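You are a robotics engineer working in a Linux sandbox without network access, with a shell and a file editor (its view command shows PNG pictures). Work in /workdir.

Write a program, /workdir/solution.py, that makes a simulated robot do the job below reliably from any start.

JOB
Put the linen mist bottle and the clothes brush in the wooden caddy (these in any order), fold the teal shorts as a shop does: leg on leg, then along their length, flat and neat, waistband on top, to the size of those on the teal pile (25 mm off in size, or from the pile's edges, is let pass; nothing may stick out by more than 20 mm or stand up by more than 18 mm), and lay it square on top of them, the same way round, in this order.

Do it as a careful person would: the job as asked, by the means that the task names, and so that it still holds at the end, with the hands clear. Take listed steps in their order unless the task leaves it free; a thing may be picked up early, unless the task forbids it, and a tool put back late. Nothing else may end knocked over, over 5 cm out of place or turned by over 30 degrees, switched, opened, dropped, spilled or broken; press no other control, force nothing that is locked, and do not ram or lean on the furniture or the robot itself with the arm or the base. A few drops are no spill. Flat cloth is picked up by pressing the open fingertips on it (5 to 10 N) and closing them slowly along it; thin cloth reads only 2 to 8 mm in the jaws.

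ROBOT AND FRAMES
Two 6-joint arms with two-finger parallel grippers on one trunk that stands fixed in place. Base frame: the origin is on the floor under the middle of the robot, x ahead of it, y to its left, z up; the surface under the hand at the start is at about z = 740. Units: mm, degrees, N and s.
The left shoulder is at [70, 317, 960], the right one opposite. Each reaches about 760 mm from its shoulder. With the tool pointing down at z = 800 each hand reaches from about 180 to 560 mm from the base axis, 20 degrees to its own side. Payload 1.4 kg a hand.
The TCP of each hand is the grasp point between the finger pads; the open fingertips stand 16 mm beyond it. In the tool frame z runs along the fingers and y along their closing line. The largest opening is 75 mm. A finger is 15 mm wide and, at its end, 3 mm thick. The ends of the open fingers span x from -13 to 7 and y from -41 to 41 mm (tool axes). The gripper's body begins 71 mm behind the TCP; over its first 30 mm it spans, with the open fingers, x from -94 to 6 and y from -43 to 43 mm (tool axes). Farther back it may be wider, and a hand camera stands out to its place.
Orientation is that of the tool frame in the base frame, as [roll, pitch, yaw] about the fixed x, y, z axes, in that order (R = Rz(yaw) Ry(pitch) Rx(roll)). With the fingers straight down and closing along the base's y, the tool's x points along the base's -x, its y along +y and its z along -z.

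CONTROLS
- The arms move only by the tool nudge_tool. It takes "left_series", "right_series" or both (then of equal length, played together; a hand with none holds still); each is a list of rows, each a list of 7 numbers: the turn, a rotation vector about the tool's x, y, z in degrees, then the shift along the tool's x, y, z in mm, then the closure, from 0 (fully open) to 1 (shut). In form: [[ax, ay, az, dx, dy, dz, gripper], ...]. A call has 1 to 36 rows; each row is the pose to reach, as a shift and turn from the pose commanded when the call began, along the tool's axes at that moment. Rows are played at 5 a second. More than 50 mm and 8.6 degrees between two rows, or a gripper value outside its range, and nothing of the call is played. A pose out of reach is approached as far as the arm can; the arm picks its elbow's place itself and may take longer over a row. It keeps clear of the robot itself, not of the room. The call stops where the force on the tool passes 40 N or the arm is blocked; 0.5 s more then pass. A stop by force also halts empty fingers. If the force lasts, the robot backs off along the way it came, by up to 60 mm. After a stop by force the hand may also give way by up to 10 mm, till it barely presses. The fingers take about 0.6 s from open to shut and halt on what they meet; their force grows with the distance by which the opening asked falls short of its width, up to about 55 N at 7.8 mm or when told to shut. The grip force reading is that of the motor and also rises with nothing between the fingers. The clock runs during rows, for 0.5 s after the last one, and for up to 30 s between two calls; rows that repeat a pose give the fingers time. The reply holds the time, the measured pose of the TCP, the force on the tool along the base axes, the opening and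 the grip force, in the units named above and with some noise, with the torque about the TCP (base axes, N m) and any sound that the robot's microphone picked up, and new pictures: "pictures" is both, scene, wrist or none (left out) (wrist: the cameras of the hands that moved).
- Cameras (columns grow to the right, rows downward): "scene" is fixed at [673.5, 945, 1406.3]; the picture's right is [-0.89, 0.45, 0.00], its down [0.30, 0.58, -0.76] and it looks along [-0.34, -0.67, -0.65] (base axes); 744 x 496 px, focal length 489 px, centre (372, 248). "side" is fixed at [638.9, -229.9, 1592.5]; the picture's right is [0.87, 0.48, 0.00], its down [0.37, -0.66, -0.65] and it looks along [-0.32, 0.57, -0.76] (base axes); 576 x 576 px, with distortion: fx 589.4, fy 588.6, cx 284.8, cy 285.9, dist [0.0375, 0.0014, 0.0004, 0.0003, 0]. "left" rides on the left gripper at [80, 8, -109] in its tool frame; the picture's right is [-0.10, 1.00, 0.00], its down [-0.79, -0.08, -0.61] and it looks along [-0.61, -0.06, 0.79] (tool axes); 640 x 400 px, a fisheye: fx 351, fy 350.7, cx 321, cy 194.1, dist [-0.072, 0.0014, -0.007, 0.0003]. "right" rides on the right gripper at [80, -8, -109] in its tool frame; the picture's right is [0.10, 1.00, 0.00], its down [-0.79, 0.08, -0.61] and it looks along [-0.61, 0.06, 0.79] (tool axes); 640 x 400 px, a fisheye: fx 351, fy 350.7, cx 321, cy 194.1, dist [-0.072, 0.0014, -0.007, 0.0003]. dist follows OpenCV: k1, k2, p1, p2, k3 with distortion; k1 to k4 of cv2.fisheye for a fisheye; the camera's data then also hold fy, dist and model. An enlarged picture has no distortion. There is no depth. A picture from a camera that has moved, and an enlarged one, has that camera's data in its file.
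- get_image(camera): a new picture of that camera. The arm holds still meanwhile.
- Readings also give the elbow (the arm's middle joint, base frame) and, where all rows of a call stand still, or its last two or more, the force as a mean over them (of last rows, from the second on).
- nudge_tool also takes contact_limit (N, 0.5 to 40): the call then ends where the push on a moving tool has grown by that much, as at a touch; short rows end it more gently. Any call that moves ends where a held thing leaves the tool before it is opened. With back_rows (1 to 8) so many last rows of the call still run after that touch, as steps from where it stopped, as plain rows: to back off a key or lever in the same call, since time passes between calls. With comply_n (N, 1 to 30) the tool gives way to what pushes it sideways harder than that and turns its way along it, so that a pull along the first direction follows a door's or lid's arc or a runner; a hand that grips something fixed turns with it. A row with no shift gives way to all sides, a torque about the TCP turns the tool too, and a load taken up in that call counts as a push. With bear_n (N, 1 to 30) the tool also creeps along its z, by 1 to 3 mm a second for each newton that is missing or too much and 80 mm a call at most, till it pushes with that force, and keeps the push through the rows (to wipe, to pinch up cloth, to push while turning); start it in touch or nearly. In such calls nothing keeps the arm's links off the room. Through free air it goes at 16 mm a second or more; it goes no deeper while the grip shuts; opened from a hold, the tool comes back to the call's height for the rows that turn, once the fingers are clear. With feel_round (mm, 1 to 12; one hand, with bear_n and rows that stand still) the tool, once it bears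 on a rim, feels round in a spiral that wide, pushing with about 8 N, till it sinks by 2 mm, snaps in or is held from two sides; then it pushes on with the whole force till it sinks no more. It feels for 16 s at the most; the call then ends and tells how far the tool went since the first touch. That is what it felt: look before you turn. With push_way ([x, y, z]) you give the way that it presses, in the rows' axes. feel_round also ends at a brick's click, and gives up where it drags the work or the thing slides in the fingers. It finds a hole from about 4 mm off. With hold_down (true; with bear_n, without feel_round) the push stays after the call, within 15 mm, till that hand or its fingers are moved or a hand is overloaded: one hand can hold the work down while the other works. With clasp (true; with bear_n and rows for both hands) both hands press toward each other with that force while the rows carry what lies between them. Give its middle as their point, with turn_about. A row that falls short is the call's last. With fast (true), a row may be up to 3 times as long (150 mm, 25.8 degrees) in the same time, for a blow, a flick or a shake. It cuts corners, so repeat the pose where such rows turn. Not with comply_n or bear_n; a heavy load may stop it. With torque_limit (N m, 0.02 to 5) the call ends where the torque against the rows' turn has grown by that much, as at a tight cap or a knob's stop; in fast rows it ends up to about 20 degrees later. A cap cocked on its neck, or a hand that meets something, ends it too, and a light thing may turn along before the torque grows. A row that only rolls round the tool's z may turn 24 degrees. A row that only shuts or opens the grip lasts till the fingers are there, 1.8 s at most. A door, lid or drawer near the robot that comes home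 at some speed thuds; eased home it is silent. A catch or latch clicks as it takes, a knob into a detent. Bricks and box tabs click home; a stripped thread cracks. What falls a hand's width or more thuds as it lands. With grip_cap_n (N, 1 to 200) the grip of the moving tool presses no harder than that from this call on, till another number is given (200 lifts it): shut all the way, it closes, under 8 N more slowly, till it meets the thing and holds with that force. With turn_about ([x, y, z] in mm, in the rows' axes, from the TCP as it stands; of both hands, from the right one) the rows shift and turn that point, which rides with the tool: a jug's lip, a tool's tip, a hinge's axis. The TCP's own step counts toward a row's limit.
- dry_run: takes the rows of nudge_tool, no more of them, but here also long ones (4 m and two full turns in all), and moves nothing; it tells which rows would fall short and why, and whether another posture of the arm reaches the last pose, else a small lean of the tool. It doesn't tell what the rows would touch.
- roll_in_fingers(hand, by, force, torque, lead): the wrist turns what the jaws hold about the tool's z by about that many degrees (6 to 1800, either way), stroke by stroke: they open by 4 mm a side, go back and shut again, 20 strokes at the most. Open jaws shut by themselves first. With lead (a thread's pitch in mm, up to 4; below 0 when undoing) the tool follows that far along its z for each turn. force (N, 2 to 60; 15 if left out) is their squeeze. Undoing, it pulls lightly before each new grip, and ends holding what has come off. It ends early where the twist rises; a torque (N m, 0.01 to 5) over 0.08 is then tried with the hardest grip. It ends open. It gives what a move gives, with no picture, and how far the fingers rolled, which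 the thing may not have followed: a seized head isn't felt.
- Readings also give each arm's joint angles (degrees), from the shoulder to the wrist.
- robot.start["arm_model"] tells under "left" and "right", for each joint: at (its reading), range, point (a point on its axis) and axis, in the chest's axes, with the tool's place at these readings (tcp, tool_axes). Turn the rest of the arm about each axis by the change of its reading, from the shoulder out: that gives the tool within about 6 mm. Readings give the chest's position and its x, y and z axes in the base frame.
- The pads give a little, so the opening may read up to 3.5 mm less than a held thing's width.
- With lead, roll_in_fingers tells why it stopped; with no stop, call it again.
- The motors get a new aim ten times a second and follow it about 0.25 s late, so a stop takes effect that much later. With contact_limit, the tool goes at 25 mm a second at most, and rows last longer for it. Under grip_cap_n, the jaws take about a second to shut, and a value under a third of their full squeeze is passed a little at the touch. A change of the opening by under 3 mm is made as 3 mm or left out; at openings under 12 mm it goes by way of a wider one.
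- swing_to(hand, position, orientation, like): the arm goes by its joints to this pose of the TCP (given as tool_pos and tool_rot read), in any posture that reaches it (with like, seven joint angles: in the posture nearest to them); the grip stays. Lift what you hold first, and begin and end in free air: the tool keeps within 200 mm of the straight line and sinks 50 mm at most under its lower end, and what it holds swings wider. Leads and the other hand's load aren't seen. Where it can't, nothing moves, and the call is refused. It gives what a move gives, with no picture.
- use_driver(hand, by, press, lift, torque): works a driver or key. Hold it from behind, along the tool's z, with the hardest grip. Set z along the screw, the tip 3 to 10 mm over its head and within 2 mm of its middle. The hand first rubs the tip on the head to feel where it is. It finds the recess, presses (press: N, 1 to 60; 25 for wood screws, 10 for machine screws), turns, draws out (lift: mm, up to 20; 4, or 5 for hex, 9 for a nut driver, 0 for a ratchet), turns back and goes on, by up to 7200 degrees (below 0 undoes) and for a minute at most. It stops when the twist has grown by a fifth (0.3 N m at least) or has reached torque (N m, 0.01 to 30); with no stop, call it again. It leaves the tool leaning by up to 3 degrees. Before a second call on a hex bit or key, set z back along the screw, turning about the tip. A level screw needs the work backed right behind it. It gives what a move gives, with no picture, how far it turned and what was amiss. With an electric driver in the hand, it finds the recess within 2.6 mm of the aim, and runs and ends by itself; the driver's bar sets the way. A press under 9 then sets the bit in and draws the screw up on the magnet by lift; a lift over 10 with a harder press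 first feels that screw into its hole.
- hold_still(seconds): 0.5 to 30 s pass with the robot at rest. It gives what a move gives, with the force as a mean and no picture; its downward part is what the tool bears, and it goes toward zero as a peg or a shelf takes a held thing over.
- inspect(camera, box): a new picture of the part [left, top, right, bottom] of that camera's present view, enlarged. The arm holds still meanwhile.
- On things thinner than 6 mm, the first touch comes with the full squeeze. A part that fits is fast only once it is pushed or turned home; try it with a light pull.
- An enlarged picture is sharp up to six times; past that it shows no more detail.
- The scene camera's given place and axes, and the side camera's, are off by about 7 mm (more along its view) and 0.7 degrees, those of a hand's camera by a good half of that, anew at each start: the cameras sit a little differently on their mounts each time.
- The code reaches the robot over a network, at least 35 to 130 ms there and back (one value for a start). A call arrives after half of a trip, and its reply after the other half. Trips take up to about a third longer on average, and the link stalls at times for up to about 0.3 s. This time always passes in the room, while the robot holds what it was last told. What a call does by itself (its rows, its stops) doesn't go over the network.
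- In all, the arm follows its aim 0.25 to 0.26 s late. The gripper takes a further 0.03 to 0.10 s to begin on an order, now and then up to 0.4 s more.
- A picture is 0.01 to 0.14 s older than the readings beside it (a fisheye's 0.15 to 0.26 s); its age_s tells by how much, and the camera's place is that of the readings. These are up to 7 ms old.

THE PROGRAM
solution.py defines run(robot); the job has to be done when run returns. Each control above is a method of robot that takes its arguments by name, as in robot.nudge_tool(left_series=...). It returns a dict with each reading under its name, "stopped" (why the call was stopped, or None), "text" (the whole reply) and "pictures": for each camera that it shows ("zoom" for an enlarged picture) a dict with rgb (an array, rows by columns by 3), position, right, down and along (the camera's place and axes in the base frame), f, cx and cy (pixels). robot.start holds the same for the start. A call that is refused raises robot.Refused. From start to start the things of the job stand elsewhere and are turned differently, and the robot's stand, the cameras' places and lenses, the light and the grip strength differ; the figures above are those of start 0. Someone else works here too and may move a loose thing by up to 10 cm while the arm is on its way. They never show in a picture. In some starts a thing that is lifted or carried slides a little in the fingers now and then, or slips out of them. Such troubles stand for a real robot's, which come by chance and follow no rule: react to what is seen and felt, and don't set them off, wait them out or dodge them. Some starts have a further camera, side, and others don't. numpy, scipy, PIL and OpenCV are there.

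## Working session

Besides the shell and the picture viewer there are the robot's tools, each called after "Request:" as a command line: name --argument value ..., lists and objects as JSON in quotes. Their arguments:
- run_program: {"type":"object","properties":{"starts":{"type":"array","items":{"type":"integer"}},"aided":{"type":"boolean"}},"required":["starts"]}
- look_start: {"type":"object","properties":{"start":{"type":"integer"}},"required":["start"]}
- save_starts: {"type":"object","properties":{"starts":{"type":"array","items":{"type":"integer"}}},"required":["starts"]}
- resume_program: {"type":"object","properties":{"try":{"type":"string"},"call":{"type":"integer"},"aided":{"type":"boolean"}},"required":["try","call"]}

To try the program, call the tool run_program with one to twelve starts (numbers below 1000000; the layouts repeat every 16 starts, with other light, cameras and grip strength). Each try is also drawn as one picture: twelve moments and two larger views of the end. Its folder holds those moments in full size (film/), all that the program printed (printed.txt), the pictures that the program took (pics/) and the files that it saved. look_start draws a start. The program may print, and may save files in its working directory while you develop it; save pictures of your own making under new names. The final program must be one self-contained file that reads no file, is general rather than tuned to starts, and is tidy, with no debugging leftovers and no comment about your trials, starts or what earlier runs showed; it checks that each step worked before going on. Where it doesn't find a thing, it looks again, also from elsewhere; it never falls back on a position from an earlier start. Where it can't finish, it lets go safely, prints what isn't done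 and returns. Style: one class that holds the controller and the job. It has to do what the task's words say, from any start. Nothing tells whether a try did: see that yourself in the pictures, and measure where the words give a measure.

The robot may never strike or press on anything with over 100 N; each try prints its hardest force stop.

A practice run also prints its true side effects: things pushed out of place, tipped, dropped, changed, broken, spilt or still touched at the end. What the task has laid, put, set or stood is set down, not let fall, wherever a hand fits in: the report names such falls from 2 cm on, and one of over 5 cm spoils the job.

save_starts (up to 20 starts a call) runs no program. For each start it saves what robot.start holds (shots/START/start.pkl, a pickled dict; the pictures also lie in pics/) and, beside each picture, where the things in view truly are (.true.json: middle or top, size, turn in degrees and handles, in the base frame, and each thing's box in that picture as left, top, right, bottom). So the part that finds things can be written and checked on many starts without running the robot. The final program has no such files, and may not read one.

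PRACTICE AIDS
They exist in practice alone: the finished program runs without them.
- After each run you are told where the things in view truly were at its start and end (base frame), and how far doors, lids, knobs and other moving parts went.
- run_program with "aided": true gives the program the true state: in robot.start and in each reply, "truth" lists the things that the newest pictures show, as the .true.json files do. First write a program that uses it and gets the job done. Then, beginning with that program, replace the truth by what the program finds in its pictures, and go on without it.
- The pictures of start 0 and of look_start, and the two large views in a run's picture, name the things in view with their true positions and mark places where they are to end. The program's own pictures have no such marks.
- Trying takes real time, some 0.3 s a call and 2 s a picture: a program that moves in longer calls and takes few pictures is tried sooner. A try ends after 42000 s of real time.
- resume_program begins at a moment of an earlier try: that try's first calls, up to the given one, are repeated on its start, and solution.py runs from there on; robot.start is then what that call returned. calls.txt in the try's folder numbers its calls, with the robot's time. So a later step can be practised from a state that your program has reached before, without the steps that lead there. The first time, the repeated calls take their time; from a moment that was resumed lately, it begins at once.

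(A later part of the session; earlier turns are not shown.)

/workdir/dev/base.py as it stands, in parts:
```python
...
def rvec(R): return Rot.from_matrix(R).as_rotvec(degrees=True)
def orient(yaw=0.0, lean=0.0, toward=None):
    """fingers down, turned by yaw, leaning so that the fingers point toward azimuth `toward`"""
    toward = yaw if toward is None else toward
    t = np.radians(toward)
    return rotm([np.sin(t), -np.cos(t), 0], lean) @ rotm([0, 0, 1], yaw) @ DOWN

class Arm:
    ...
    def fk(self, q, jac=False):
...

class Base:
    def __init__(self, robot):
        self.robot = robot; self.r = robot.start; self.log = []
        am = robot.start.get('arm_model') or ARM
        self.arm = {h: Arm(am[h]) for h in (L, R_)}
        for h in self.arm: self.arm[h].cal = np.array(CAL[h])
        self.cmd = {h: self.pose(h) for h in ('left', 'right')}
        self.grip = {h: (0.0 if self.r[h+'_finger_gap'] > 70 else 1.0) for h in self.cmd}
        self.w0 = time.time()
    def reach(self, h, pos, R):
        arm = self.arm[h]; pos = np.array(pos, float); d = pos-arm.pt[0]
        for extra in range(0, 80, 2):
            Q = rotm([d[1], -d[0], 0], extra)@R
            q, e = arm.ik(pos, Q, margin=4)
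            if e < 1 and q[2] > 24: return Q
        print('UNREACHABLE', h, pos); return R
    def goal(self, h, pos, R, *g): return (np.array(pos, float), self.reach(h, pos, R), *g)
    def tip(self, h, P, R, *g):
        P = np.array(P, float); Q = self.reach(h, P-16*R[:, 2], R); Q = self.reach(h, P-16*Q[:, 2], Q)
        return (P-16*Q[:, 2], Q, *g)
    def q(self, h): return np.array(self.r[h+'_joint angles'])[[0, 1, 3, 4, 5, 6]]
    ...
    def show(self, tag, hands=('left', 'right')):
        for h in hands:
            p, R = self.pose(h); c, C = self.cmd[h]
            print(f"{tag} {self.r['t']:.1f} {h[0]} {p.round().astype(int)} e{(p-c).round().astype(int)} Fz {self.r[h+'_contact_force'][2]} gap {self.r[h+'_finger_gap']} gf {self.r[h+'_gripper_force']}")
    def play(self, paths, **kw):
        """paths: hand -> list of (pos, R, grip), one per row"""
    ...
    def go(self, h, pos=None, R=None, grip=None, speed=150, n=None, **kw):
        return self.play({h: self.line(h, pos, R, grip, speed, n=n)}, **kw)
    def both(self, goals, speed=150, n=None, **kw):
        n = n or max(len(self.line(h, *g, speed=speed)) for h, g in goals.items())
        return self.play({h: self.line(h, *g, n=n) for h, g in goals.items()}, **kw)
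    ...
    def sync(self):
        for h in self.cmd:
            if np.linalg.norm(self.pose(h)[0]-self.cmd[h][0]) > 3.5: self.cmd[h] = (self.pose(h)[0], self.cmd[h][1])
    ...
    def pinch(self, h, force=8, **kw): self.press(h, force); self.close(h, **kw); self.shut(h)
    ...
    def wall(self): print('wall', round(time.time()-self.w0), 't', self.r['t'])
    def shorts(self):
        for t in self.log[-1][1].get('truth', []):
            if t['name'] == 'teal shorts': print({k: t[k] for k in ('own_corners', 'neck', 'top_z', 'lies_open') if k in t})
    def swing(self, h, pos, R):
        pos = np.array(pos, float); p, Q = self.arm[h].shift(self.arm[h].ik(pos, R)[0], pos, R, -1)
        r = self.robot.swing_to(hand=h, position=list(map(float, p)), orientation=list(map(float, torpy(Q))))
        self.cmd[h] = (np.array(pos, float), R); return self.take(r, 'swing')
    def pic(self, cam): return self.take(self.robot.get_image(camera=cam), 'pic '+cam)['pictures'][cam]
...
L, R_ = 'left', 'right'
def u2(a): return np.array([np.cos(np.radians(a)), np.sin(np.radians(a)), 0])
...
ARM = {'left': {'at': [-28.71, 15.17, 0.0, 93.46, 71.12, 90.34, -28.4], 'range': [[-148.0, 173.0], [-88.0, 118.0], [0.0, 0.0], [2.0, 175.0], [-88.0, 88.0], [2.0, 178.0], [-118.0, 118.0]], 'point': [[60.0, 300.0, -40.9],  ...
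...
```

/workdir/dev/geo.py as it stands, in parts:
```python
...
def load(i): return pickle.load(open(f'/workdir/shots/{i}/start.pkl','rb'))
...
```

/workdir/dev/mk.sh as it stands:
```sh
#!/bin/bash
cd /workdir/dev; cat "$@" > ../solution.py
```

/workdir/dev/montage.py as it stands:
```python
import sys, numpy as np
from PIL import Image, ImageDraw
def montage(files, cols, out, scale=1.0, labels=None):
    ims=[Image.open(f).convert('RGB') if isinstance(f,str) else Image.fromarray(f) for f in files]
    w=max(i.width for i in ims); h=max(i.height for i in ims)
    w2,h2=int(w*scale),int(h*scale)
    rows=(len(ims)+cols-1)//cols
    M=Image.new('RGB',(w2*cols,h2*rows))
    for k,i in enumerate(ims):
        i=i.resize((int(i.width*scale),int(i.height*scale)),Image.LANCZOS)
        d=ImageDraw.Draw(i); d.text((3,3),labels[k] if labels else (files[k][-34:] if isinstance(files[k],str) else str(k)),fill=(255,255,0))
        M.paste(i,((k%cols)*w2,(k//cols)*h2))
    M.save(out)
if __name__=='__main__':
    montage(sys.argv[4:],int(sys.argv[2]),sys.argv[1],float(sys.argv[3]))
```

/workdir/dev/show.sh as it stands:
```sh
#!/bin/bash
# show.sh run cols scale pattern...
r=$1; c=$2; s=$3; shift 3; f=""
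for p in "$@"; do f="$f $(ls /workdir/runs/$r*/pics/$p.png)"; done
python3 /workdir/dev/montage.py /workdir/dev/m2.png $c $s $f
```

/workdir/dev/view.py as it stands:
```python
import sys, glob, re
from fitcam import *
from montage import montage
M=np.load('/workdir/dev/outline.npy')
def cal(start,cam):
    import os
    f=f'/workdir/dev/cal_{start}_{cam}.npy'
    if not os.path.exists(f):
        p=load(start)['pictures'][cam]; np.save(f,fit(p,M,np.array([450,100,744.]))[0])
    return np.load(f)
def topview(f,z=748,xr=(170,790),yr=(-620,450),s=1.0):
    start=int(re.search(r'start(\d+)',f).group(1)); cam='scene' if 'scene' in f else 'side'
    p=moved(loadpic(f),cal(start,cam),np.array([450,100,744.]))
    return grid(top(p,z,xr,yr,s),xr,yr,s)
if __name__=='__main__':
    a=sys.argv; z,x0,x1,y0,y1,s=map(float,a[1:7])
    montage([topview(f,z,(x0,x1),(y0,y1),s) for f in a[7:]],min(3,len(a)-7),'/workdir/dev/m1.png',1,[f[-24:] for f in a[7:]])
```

View /workdir/start0/pics/000_scene.png

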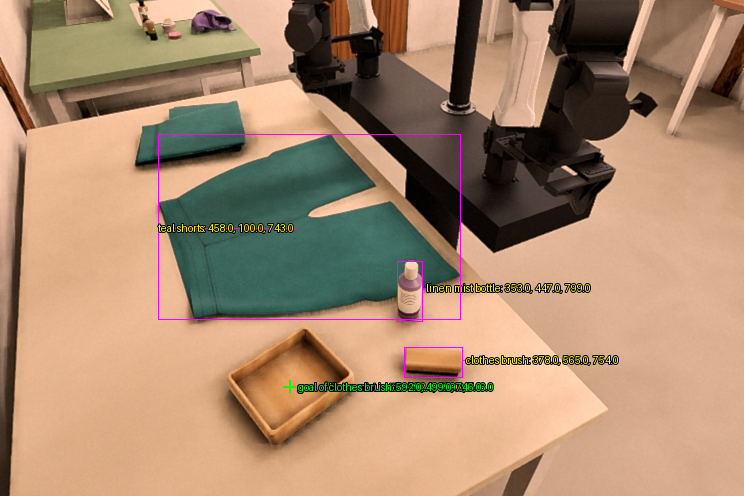

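```bash
cd /workdir; ls runs; ls runs/023*/pics runs/024*/pics; tail -30 runs/023*/printed.txt; cat dev/fitcam.py dev/calfit.py dev/calan.py; ls dev/*.py | wc -l
```

```text
002_start2
003_start4
004_start4
005_start4
006_start4
007_start4
008_start4
009_start4
010_start4
011_start4
012_start4
013_start2
013_start4
013_start9
014_start4
015_start4
016_start4
017_start4
018_start4
019_start4
020_start4
021_start4
022_start4
023_start4
024_start4
runs/023_start4/pics:
098_left.json
098_left.png
098_right.json
098_right.png
098_scene.json
098_scene.png
099_scene.json
099_scene.png
100_left.json
100_left.png
100_right.json
100_right.png
100_scene.json
100_scene.png
101_side.json
101_side.png
102_scene.json
102_scene.png
104_scene.json
104_scene.png
111_scene.json
111_scene.png
112_side.json
112_side.png

runs/024_start4/pics:
114_scene.json
114_scene.png
115_side.json
115_side.png
116_zoom.json
116_zoom.png
117_zoom.json
117_zoom.png
120_right.json
120_right.png
125_left.json
125_left.png
lay 118.0 l [310 171 768] e[10 -3  1] Fz 2.5 gap 4.2 gf 18.8
lay 118.0 r [309 -66 771] e[ 9  2 -1] Fz -1.1 gap 3.8 gf 10.7
{'own_corners': [[473.0, -110.0, 752.0], [424.0, -120.0, 741.0], [574.0, 2.0, 757.0], [560.0, -3.0, 744.0]], 'neck': [560.0, 182.0, 743.0], 'top_z': 779.0, 'lies_open': 0.33}
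{'own_corners': [[533.0, -111.0, 752.0], [484.0, -119.0, 741.0], [634.0, 3.0, 756.0], [620.0, -1.0, 743.0]], 'neck': [619.0, 182.0, 742.0], 'top_z': 782.0, 'lies_open': 0.32}
{'own_corners': [[425.0, -162.0, 752.0], [376.0, -149.0, 741.0], [563.0, -101.0, 756.0], [549.0, -99.0, 743.0]], 'neck': [626.0, 68.0, 743.0], 'top_z': 785.0, 'lies_open': 0.33}
SHORT left  row 1 (row 1: joint 4 at its end (1 is at the shoulder); short by 20.0 mm and 0.0 degrees)
{'own_corners': [[424.0, -162.0, 752.0], [376.0, -149.0, 741.0], [563.0, -101.0, 756.0], [549.0, -99.0, 743.0]], 'neck': [626.0, 68.0, 742.0], 'top_z': 779.0, 'lies_open': 0.33}
wall 322 t 134.4
from geo import *; from base import *
from scipy.optimize import least_squares
from scipy import ndimage as ndi
from scipy.spatial import cKDTree
def teal(rgb):
    f=cv2.GaussianBlur(rgb.astype(np.float32),(0,0),0.8)
    return ((f[...,1]+f[...,2])/2-f[...,0])/(f.sum(-1)/3+10)
def rays(p,uv):
    uv=np.asarray(uv,float); a=(uv[...,0]-p['cx'])/p['f']; b=(uv[...,1]-p['cy'])/p.get('fy',p['f'])
    if p.get('model')=='fisheye':
        td=np.hypot(a,b); th=td.copy(); k=p['dist']
        for _ in range(8): th=td/(1+k[0]*th**2+k[1]*th**4+k[2]*th**6+k[3]*th**8)
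        s=np.sin(th)/np.maximum(td,1e-9); d=np.stack([a*s,b*s,np.cos(th)],-1)
    else:
        if 'dist' in p:
            a0,b0=a,b
            for _ in range(5):
                r2=a*a+b*b; g=1+p['dist'][0]*r2+p['dist'][1]*r2*r2; a=a0/g; b=b0/g
        d=np.stack([a,b,np.ones_like(a)],-1)
    return d@np.array([p['right'],p['down'],p['along']])
def ground(p,uv,z):
    d=rays(p,uv); o=np.array(p['position']); return o+d*((z-o[2])/d[...,2])[...,None]
def moved(p,x,about=None):
    R=Rot.from_rotvec(x[:3],degrees=True).as_matrix(); q=dict(p)
    for k in('right','down','along'): q[k]=R@np.array(p[k])
    o=np.array(p['position']); a=o if about is None else about
    q['position']=a+R@(o-a)+x[3:]; return q
def edge_pts(rgb):
    t=teal(rgb); m=(t>0.25)&(rgb.max(-1)>40)
    m=ndi.binary_opening(m,iterations=1)
    g=rgb.astype(float).mean(-1)
    bright=ndi.binary_dilation((g>110)&(t<0.1),iterations=3)
    # refine by red channel mid level
    r=cv2.GaussianBlur(rgb[...,0].astype(np.float32),(0,0),0.6)
    lo=ndi.minimum_filter(r,7); hi=ndi.maximum_filter(r,7)
    mm=np.where(ndi.binary_dilation(m,iterations=2)&bright,r<(lo+hi)/2,m)
    e=mm&~ndi.binary_erosion(mm)&bright
    e[:3]=e[-3:]=0; e[:,:3]=e[:,-3:]=0
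    v,u=np.nonzero(e); return np.stack([u+.5,v+.5],1)
def model():
    p=load(4)['pictures']['scene']
    P=ground(p,edge_pts(p['rgb']),744)[:,:2]
    P=P[(P[:,0]>190)&(P[:,0]<720)&(P[:,1]<425)&(P[:,1]>-230)&((P[:,1]>-195)|(P[:,0]<450))]
    C=np.array([[699,295],[220,417],[220,-217],[700,-98.]])
    c=np.array([P[np.argmax(P@d)] for d in ([1,.8],[-1,1],[-1,-1],[1,-.8])])
    H=cv2.getPerspectiveTransform(c.astype('f4'),C.astype('f4'))
    return cv2.perspectiveTransform(P[None],H)[0]
def fit(p,M,tcp):
    uv=edge_pts(p['rgb']); T=cKDTree(M)
    P=ground(p,uv,744); k=(T.query(P[:,:2])[0]<35)&(P[:,1]>-225)&((P[:,1]>-195)|(P[:,0]<450)); uv=uv[k]
    # normals
    _,nb=T.query(M,8); D=M[nb]-M[nb].mean(1,keepdims=True); N=np.linalg.svd(D)[2][:,1]
    x=np.zeros(6)
    for sc in (10,5,3,2,1.5,1.5):
        P=ground(moved(p,x,tcp),uv,744)[:,:2]; d,i=T.query(P); 
        f=lambda x: np.r_[((ground(moved(p,x,tcp),uv,744)[:,:2]-M[i])*N[i]).sum(1)*(d<4*sc),x[:3]*.05,x[3:]*.02]
        s=least_squares(f,x,loss='cauchy',f_scale=sc); x=s.x
    return x,np.median(np.abs(s.fun)),len(uv)
if __name__=='__main__':
    import glob,sys
    np.set_printoptions(suppress=True,linewidth=200)
    M=model(); np.save('outline.npy',M)
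    for f in sorted(glob.glob(sys.argv[1]+'/pics/*_left.png')+glob.glob(sys.argv[1]+'/pics/*_right.png')):
        p=loadpic(f); A=np.array([p['right'],p['down'],p['along']]).T
        s=1 if 'left' in f else -1
        Rc=np.array([[-.1*s,1,0],[-.79,-.08*s,-.61],[-.61,-.06*s,.79]]).T
        R=A@np.linalg.inv(Rc); tcp=np.array(p['position'])-R@np.array([80,8*s,-109])
        x,e,n=fit(p,M,tcp); print(f[-13:],'tcp',tcp.round(),'rpy',torpy(R).round(),'rot err',x[:3].round(1),'tcp err',x[3:].round(1),round(e,2),n)
from fitcam import *
import sys
np.set_printoptions(suppress=True,linewidth=200)
M=np.load('outline.npy'); T=cKDTree(M)
_,nb=T.query(M,8); D=M[nb]-M[nb].mean(1,keepdims=True); N=np.linalg.svd(D)[2][:,1]
def grav(arm,q):
    p,R,J,P=arm.fk(q,True); A=J[3:].T
    pts=[(P[1]+P[2])/2,(P[2]+P[3])/2,(P[4]+p)/2]; m=[1.5,1.2,1.3]; first=[1,2,5]
    tau=np.zeros(6)
    for c,mm,f in zip(pts,m,first):
        for k in range(f+1): tau[k]+=A[k]@np.cross(c-P[k],[0,0,-9.81*mm])/1000
    return tau
def truecam(arm,q,pose,pic,x):
    q=np.array(q)[[0,1,3,4,5,6]]
    p0,R0=arm.fk(q); tau=grav(arm,q)
    dq=x[:6]+np.r_[0,x[12:15],x[14],0]*tau
    p1,R1=arm.fk(q+dq); Q=R1@R0.T
    p,R=pose; 
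    Qc=Q@R@Rot.from_rotvec(x[6:9],degrees=True).as_matrix()@R.T
    c=dict(pic)
    for k in('right','down','along'): c[k]=Qc@np.array(pic[k])
    c['position']=p+p1-p0+Q@(np.array(pic['position'])-p+R@x[9:12])
    return c,p1-p0,rvec(Q)
res={}
for s in (4,2,9):
    out,am=pickle.load(open(f'../runs/013_start{s}/cal.pkl','rb'))
    for h in('left','right'):
      arm=Arm(am[h]); S=[o for o in out if o[0]==h]
      print('fk-vs-reading',np.round([np.linalg.norm(arm.fk(np.array(o[1])[[0,1,3,4,5,6]])[0]-o[2][0]) for o in S],1))
      UV=[edge_pts(o[3]['rgb'])[::3] for o in S]
      for mode in ('off','comp'):
        x=np.zeros(15); pri=np.r_[[1/2]*6,[1/.4]*3,[1/3]*3,[1e3 if mode=='off' else 1/.3]*3]
        for sc in (15,8,4,2,1.5,1):
            idx=[]
            for o,uv in zip(S,UV):
                P=ground(truecam(arm,o[1],o[2],o[3],x)[0],uv,744)[:,:2]; d,i=T.query(P); k=(d<4*sc)&((P[:,1]>-195)|(P[:,0]<450)); idx.append((uv[k],i[k]))
            def f(x,parts=False):
                r=[((ground(truecam(arm,o[1],o[2],o[3],x)[0],uv,744)[:,:2]-M[i])*N[i]).sum(1) for o,(uv,i) in zip(S,idx)]
                return r if parts else np.r_[np.concatenate(r),x*pri*3]
            x=least_squares(f,x,loss='soft_l1',f_scale=sc,max_nfev=6).x
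        print(s,h,mode,'dq',x[:6].round(2),'cam',x[6:12].round(1),'C',x[12:].round(2),'rms',np.round([np.sqrt(np.mean(r**2)) for r in f(x,True)],1),[len(i) for _,i in idx])
      res[s,h]=x
pickle.dump(res,open('calres.pkl','wb'))
from fitcam import *
import sys
np.set_printoptions(suppress=True,linewidth=200)
M=np.load('outline.npy')
for s in (4,2,9):
    out,am=pickle.load(open(f'../runs/013_start{s}/cal.pkl','rb'))
    for h,q,(p,R),pic in out:
        x,e,n=fit(pic,M,p)
        print(s,h[0],p.round(),np.round(q)[[0,1,3,4,5,6]],'rot',x[:3].round(1),'toolrot',(R.T@x[:3]).round(1),'t',x[3:].round(),round(e,2),n)
29
```

```bash
cd /workdir/dev; ./show.sh 024 2 1 '116_zoom' '117_zoom' '120_right' '125_left'; cat ../runs/024*/calls.txt | tail -15; python3 -c "
import json
print(json.dumps(json.load(open('/workdir/shots/4/pics/000_scene.true.json'))))" | head -c 2500
```

```text
80 130.6 s nudge_tool
81 131.5 s nudge_tool
82 133.1 s swing_to
83 134.4 s swing_to
84 134.4 s get_image
85 134.6 s get_image
86 134.6 s inspect
87 134.7 s inspect
88 135.8 s swing_to
89 137.6 s nudge_tool
90 137.7 s get_image
91 139.3 s nudge_tool
92 140.7 s swing_to
93 142.3 s nudge_tool
94 142.4 s get_image
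{"time_s": 0.0, "things": [{"name": "linen mist bottle", "centre": [400.0, 465.0, 799.0], "size": [40.0, 40.0, 118.0], "yaw": -82.0, "tilt": 0, "foot_top_z": [740.0, 858.0], "box": [429, 257, 456, 302]}, {"name": "wooden caddy", "top": [556.0, 512.0, 746.0], "size": [114.0, 134.0], "yaw": -114.0}, {"name": "clothes brush", "centre": [377.0, 578.0, 754.0], "size": [90.0, 36.0, 28.0], "yaw": 20.0, "tilt": 0, "foot_top_z": [740.0, 768.0], "box": [491, 276, 515, 324]}, {"name": "teal shorts", "centre": [458.0, 100.0, 743.0], "corners": [[699.0, 295.0, 751.0], [220.0, 417.0, 746.0], [220.0, -217.0, 746.0], [700.0, -98.0, 747.0]], "top_z": 758.0, "own_corners": [[220.0, 417.0, 746.0], [220.0, -217.0, 746.0], [700.0, -98.0, 747.0], [699.0, 295.0, 751.0]], "lies_open": 1.0, "neck": [700.0, 100.0, 742.0], "box": [92, 125, 446, 405]}, {"name": "wooden caddy", "centre": [556.0, 512.0, 757.0], "size": [130.0, 150.0, 35.0], "yaw": -114.0, "tilt": 0, "foot_top_z": [740.0, 775.0], "box": [380, 319, 495, 435]}]}
```

View /workdir/dev/m2.png

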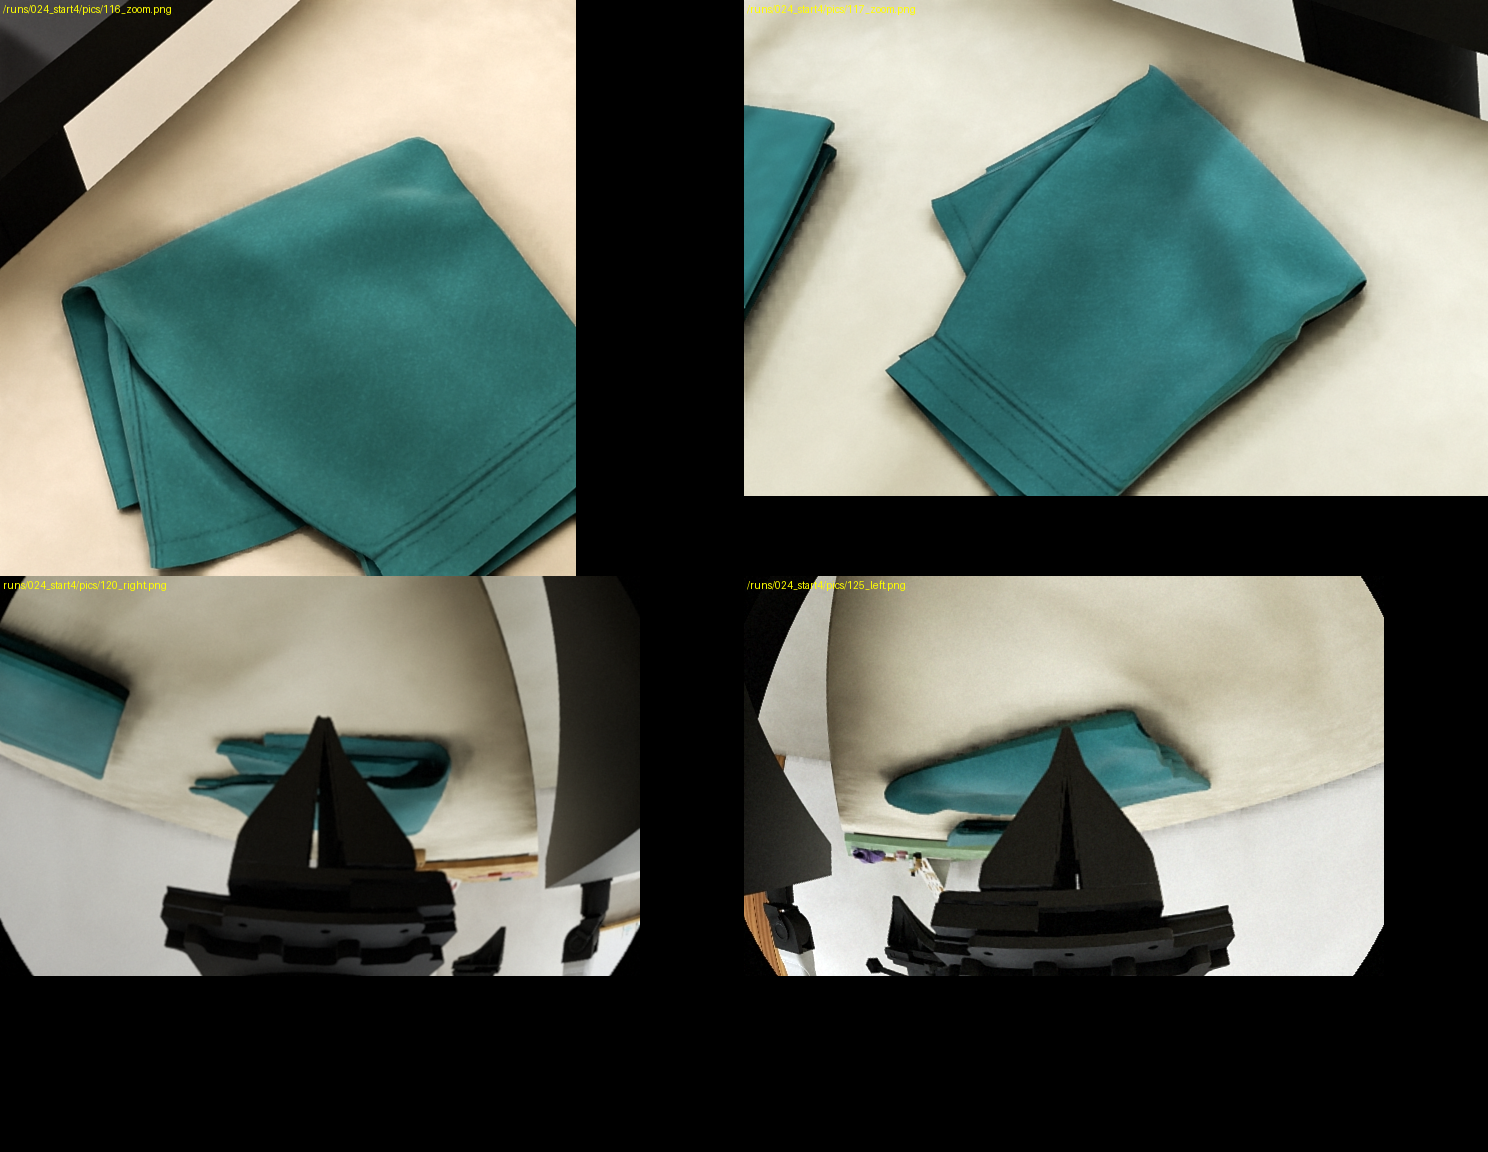

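```bash
cd /workdir/dev; python3 view.py 760 170 790 -620 350 1 ../runs/024_start4/pics/115_side.png ../runs/024_start4/pics/114_scene.png
```

```text
(no output)
```

View /workdir/dev/m1.png

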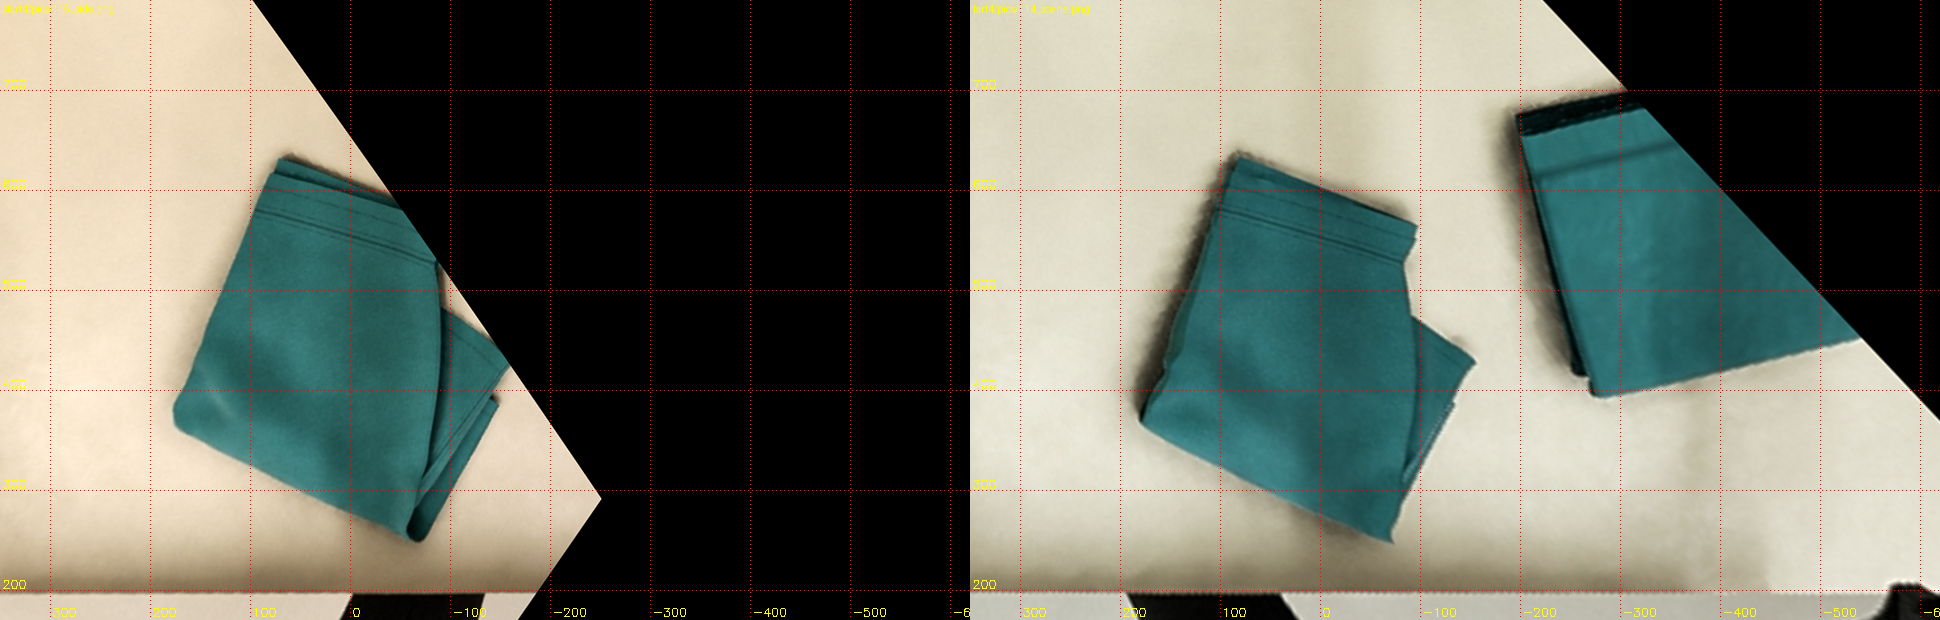

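```bash
cd /workdir/dev
cat > h1.py <<'E'
def run(robot):
    j = Base(robot); Z = np.array([0, 0, 1.]); h = R_
    N = np.array([310, 50, 0.]); th = -24
    Q = orient(th+90, 20, th)
    j.swing(h, N+860*Z, Q)
    j.go(h, *j.tip(h, N+15*u2(th)+785*Z, Q, 0.3), pictures='wrist')
    j.go(h, *j.tip(h, N+15*u2(th)+768*Z, Q, 0.3))
    j.pinch(h, sweep=-1); j.pic(h); j.pic('side'); j.wall()
    def at(P, th, z, lean): return j.tip(h, np.r_[P[:2], z], orient(th+90, lean, th))
    j.go(h, *at(N+80*u2(th), th, 850, 20), pictures='both'); j.show('lift', [h]); j.sync()
    j.go(h, *at(N+220*u2(th), th, 1050, 30), pictures='both'); j.show('lift', [h]); j.sync(); j.pic('side')
    C = np.array([387, -262, 0.]); u = u2(14); v = u2(104); T = C-140*v+25*u; u = u2(8)
    j.go(h, *at(T+290*u, 8, 1070, 60), speed=200, pictures='both'); j.show('over', [h]); j.sync(); j.wall()
    G = [(*at(T+290*(1-s)*u, 8, 790+270*(1-s), 60-35*s), 1) for s in np.linspace(0, 1, 15)[1:]]
    j.play({h: G[:7]}, pictures='both'); j.play({h: G[7:]}, pictures='both'); j.show('lay', [h])
    j.go(h, grip=0.6, n=2); j.go(h, j.cmd[h][0]-50*u+30*Z, speed=100); j.go(h, j.cmd[h][0]+100*Z)
    j.swing(h, *j.goal(h, [450, -400, 1020], orient(14, 0))); j.pic(h)
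    j.pic('scene'); j.shorts(); j.wall()
E
./mk.sh base.py h1.py
```

```text
(no output)
```

Request:
resume_program --try "023_start4" --call 83 --aided true

```text
start 4: the program ran to its end; ended at 165 s after 20 calls; force stops 0; side effects: none; picture: runs/025_start4/film.png
truly, at the start (base frame, mm): linen mist bottle middle [400.0, 465.0, 799.0], turned -82.0 degrees; wooden caddy top [556.0, 512.0, 746.0], turned -114.0 degrees; clothes brush middle [377.0, 578.0, 754.0], turned 20.0 degrees; teal shorts middle [458.0, 100.0, 743.0], its own corners (two of the hem, then the upper outer ends) [[220.0, 417.0, 746.0], [220.0, -217.0, 746.0], [700.0, -98.0, 747.0], [699.0, 295.0, 751.0]], the middle of its top edge [700.0, 100.0, 742.0], 100% lying open; wooden caddy middle [556.0, 512.0, 757.0], turned -114.0 degrees
truly, at the end (base frame, mm): linen mist bottle middle [602.0, 523.0, 805.0], turned -84.0 degrees; wooden caddy top [556.0, 512.0, 746.0], turned -114.0 degrees; clothes brush middle [533.0, 494.0, 760.0], turned -25.0 degrees; teal shorts middle [599.0, -299.0, 781.0], its own corners (two of the hem, then the upper outer ends) [[568.0, -213.0, 752.0], [613.0, -391.0, 773.0], [691.0, -484.0, 752.0], [624.0, -176.0, 748.0]], the middle of its top edge [727.0, -301.0, 742.0], 34% lying open; folded teal shorts middle [560.0, -382.0, 764.0], turned -76.0 degrees; folded teal shorts middle [556.0, -387.0, 748.0], turned -78.0 degrees; wooden caddy middle [556.0, 512.0, 757.0], turned -114.0 degrees
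bear 140.3 r [319  47 770] e[0 1 3] Fz 11.6 gap 52.4 gf 0.0
close 142.3 r [332  37 767] e[-4 -1  0] Fz 5.1 gap 10.6 gf 5.7
shut 147.9 r [333  37 768] e[-3 -2  0] Fz 6.2 gap 6.5 gf 30.7
wall 218 t 147.9
lift 149.5 r [376  18 859] e[-2 -2 -6] Fz -4.5 gap 4.2 gf 19.1
lift 152.0 r [ 497  -35 1061] e[-3  3 -1] Fz -6.9 gap 4.2 gf 18.9
over 154.8 r [ 717 -353 1071] e[-2  0 -7] Fz -7.1 gap 4.2 gf 18.3
wall 324 t 154.8
lay 159.0 r [ 450 -393  819] e[12  0 15] Fz 2.0 gap 4.2 gf 18.0
{'own_corners': [[568.0, -213.0, 752.0], [613.0, -391.0, 773.0], [691.0, -484.0, 752.0], [624.0, -176.0, 748.0]], 'neck': [727.0, -301.0, 742.0], 'top_z': 825.0, 'lies_open': 0.34}
wall 451 t 164.7
```

View /workdir/runs/025_start4/film.png

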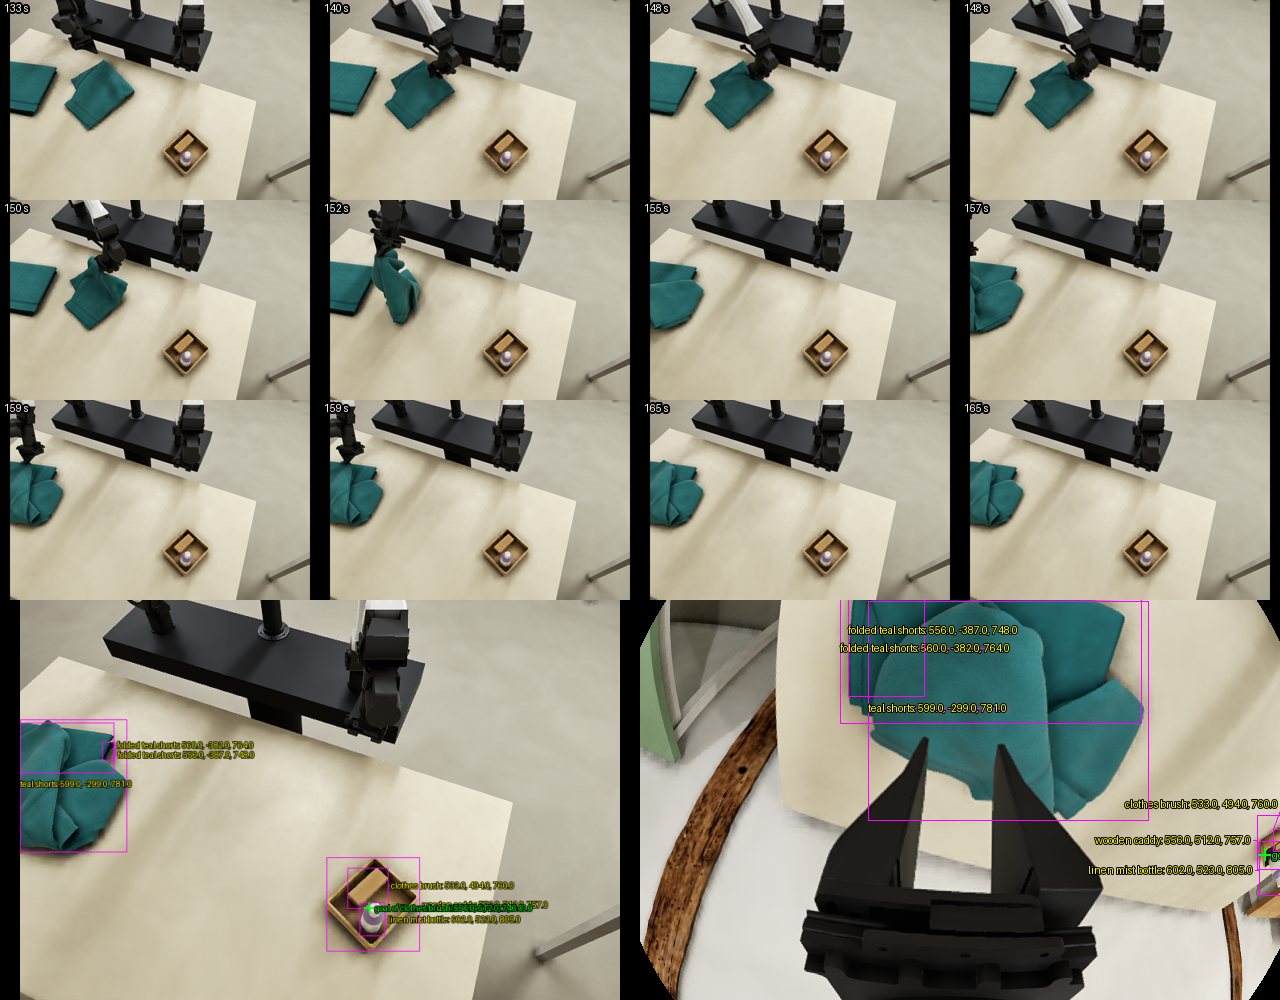

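```bash
cd /workdir/dev; ls ../runs/025*/pics | grep png | tr '\n' ' '; ./show.sh 025 4 0.66 '11[3-9]_*' '12*'
```

```text
116_right.png 123_right.png 124_side.png 125_right.png 125_scene.png 126_right.png 126_scene.png 127_side.png 128_right.png 128_scene.png 129_right.png 129_scene.png 130_right.png 130_scene.png 135_right.png 136_scene.png 
```

View /workdir/dev/m2.png

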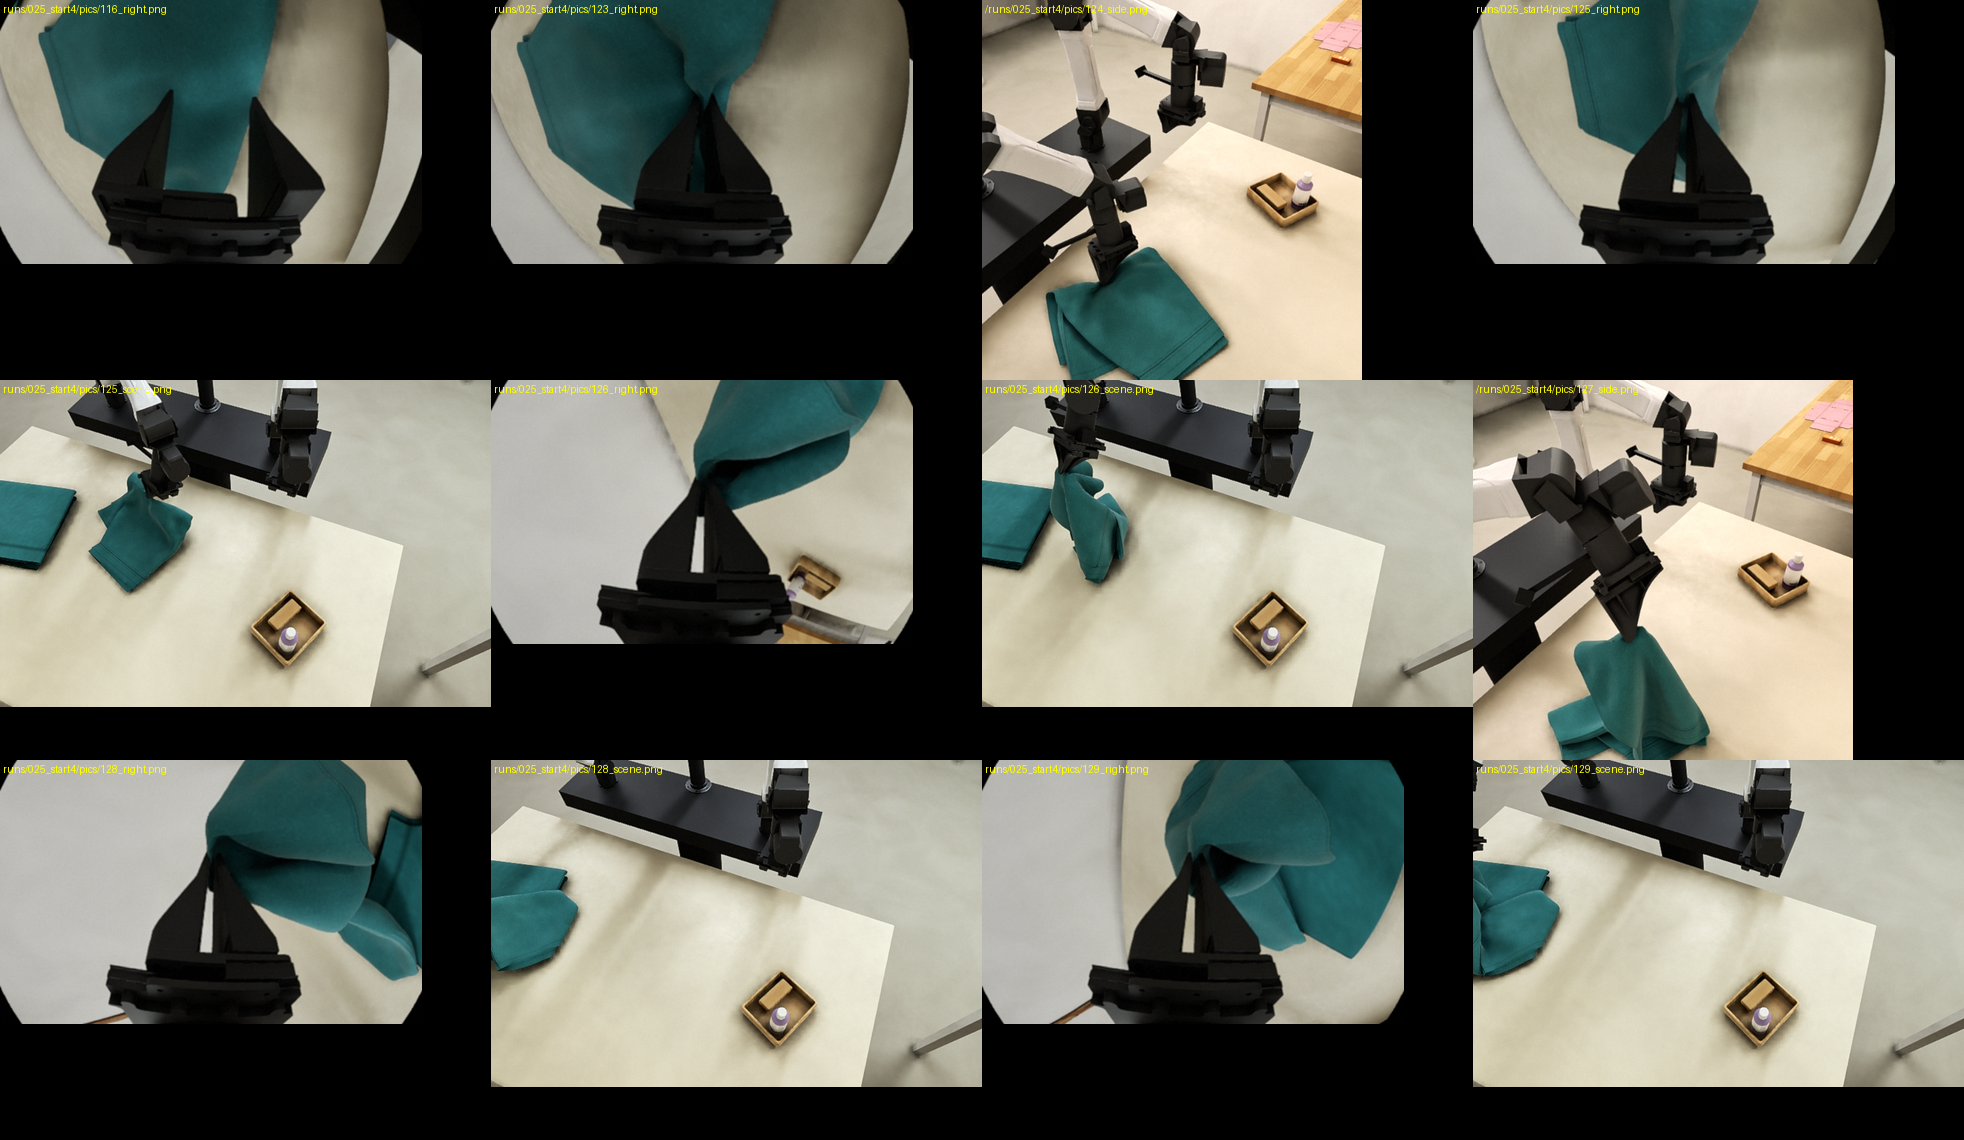

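```bash
cd /workdir/dev
python3 - <<'E'
s=open('base.py').read()
s=s.replace('''
class Base:''','''    def nearest(self, P, R, out=16.0):
        """the feasible tool axes nearest to R with the fingertips at P"""
        lo, hi = self.rng[:, 0]+7, self.rng[:, 1]-7; lo[2] = 24
        q = np.array([np.degrees(np.arctan2(*(P-self.pt[0])[1::-1]))*self.ax[0, 2], 50, 70, 50, 90, 0.0])
        for w in [200]*12+[60]*6+[8]*10:
            p, r, J, piv = self.fk(q, True); p = p+out*r[:, 2]; J[:3] = np.cross(J[3:].T, p-piv).T
            e = np.r_[P-p, w*cv2.Rodrigues(R@r.T)[0].ravel()]; J[3:] *= w
            if np.linalg.norm(e) < 0.01: break
            free = np.ones(6, bool)
            for _ in range(3):
                K = J*free; dq = np.degrees(np.linalg.solve(K.T@K+0.02*w*w*np.eye(6), K.T@e))
                free &= ~(((q <= lo) & (dq < 0)) | ((q >= hi) & (dq > 0)))
            q = np.clip(q+dq*min(1, 25/np.abs(dq).max()), lo, hi)
        p, r = self.fk(q)
        return p, r, q, np.linalg.norm(p+out*r[:, 2]-P)

class Base:''',1)
s=s.replace('''        P = np.array(P, float); Q = self.reach(h, P-16*R[:, 2], R); Q = self.reach(h, P-16*Q[:, 2], Q)
        return (P-16*Q[:, 2], Q, *g)''','''        p, Q, q, e = self.arm[h].nearest(np.array(P, float), R)
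        if e > 2: print('UNREACHABLE', h, np.round(P), round(e))
        return (p, Q, *g)''')
open('base.py','w').write(s)
E
cat > t1.py <<'E'
from base import *
A={h:Arm(ARM[h]) for h in ARM}
t=time.time()
for h,P,R in [(L,[405,-283,790],orient(65,50,-25)),(L,[405,-283,790],orient(14,50,-76)),(L,[545,16,1030],orient(65,50,-25)),(R_,[746,-78,1030],orient(65,25,155)),(R_,[606,-377,790],orient(65,25,155)),(R_,[460,-500,790],orient(14,25,104)),(L,[722,-52,1030],orient(34,50,-56)),(L,[500,-280,790],orient(0,50,-90))]:
    p,r,q,e=A[h].nearest(np.array(P,float),R)
    print(h,P,'err',round(e,1),'dev',rvec(r@R.T).round(),'q',q.round(),'z',r[:,2].round(2),'x',r[:,0].round(2))
print(time.time()-t)
E
python3 t1.py
```

```text
left [405, -283, 790] err 0.0 dev [ 1. -3. -5.] q [ 63.  65.  67.   3. 117. 111.] z [ 0.7  -0.36 -0.62] x [-0.49 -0.87 -0.04]
left [405, -283, 790] err 0.0 dev [ 0.  0. -0.] q [51. 72. 52.  9. 71. 73.] z [ 0.19 -0.74 -0.64] x [-0.97 -0.24  0.  ]
left [545, 16, 1030] err 0.0 dev [-0. -0.  0.] q [26. 20. 86. 23. 91. 91.] z [ 0.69 -0.32 -0.64] x [-0.42 -0.91  0.  ]
right [746, -78, 1030] err 12.7 dev [ 41. -73.  -9.] q [ 12.  62.  24.  26.  58. -38.] z [ 0.66  0.68 -0.31] x [ 0.11 -0.5  -0.86]
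right [606, -377, 790] err 8.4 dev [  7. -31.  35.] q [  -7.   75.   24.   81.   79. -111.] z [ 0.03  0.19 -0.98] x [ 0.24 -0.96 -0.17]
right [460, -500, 790] err 0.0 dev [-5. -7. -2.] q [-30.  68.  39.  81.  72. -45.] z [ 0.02  0.34 -0.94] x [-0.97 -0.21 -0.1 ]
left [722, -52, 1030] err 0.2 dev [-15. -21.  17.] q [21. 69. 24. 12. 76. 81.] z [ 0.78 -0.57 -0.25] x [-0.61 -0.79 -0.09]
left [500, -280, 790] err 0.1 dev [-10. -10.  15.] q [44. 89. 24.  7. 68. 68.] z [ 0.31 -0.83 -0.47] x [-0.95 -0.26 -0.15]
0.04686617851257324
```

```bash
cd /workdir/dev; sed -i 's/for w in \[200\]\*12+\[60\]\*6+\[8\]\*10:/for w in [200]*12+[60]*6+[15]*6+[3]*6:/' base.py; python3 t1.py | cut -c1-110
cat > h2.py <<'E'
def run(robot):
    j = Base(robot); Z = np.array([0, 0, 1.]); sep = 223
    def at(P, th, z, lean=50):
        P = np.r_[P[:2], z]; v = u2(th+90)
        return {L: j.tip(L, P, orient(th, lean, th-90)), R_: j.tip(R_, P-sep*v, orient(th, 20, th+60))}
    def path(G, **kw): j.play({h: [(*g[h], 1) for g in G] for h in (L, R_)}, **kw)
    C = np.array([387, -262, 0.]); u = u2(14); v = u2(104); P = C+15*u-25*v; psi = 60
    S = P+320*u2(psi)-20*u2(psi-90); P0 = np.array([630, 161, 0.])
    path([at(P0+(S-P0)*s, psi*s, 1030) for s in np.linspace(0, 1, 11)[1:]]); j.show('hang')
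    G = [at(S+(P-S)*s, psi, 790+240*(1-s)) for s in np.linspace(0, 1, 15)[1:]]
    path(G[:6], pictures='scene'); path(G[6:], pictures='both'); j.show('lay'); j.shorts(); j.wall()
    path([at(P, a, 788) for a in np.linspace(psi, 35, 9)[1:]], pictures='scene'); j.shorts()
    path([at(P, a, 788) for a in np.linspace(35, 14, 8)[1:]], pictures='both'); j.shorts()
    path([at(P, a, 788) for a in np.linspace(14, 2, 5)[1:]], pictures='both'); j.shorts(); j.show('over')
    path([at(P, a, 788) for a in np.linspace(2, 14, 5)[1:]], pictures='both'); j.shorts()
    j.both({h: (*j.cmd[h], 0.75) for h in (L, R_)}, n=2)
    j.both({L: (j.cmd[L][0]+55*v+15*Z,), R_: (j.cmd[R_][0]-40*v+30*Z,)}, speed=100)
    j.both({L: (j.cmd[L][0]+60*v+80*Z,), R_: (j.cmd[R_][0]-40*u+80*Z,)})
    j.swing(L, [250, 400, 950], orient(0))
    j.swing(R_, *j.goal(R_, [450, -400, 1020], orient(14, 0))); j.pic(R_)
    j.pic('scene'); j.shorts(); j.wall()
E
./mk.sh base.py h2.py
```

```text
left [405, -283, 790] err 0.0 dev [ 1. -3. -5.] q [ 63.  65.  67.   3. 117. 111.] z [ 0.7  -0.36 -0.62] x [-0.
left [405, -283, 790] err 0.0 dev [ 0.  0. -0.] q [51. 72. 52.  9. 71. 73.] z [ 0.19 -0.74 -0.64] x [-0.97 -0.
left [545, 16, 1030] err 0.0 dev [-0. -0.  0.] q [26. 20. 86. 23. 91. 91.] z [ 0.69 -0.32 -0.64] x [-0.42 -0.9
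right [746, -78, 1030] err 13.9 dev [ 24. -76. -24.] q [ 17.  60.  24.  29.  82. -29.] z [ 0.83  0.4  -0.39] x
right [606, -377, 790] err 11.5 dev [-69.  21.  81.] q [  13.   97.   24.   81.  171. -111.] z [ 0.16 -0.98 -0
right [460, -500, 790] err 0.0 dev [-5. -7. -2.] q [-30.  68.  39.  81.  72. -45.] z [ 0.02  0.34 -0.94] x [-0
left [722, -52, 1030] err 0.0 dev [-15. -21.  17.] q [21. 69. 24. 12. 76. 81.] z [ 0.78 -0.57 -0.25] x [-0.61 
left [500, -280, 790] err 0.0 dev [-10. -10.  15.] q [44. 90. 24.  7. 68. 68.] z [ 0.31 -0.83 -0.47] x [-0.95 
0.05220603942871094
```

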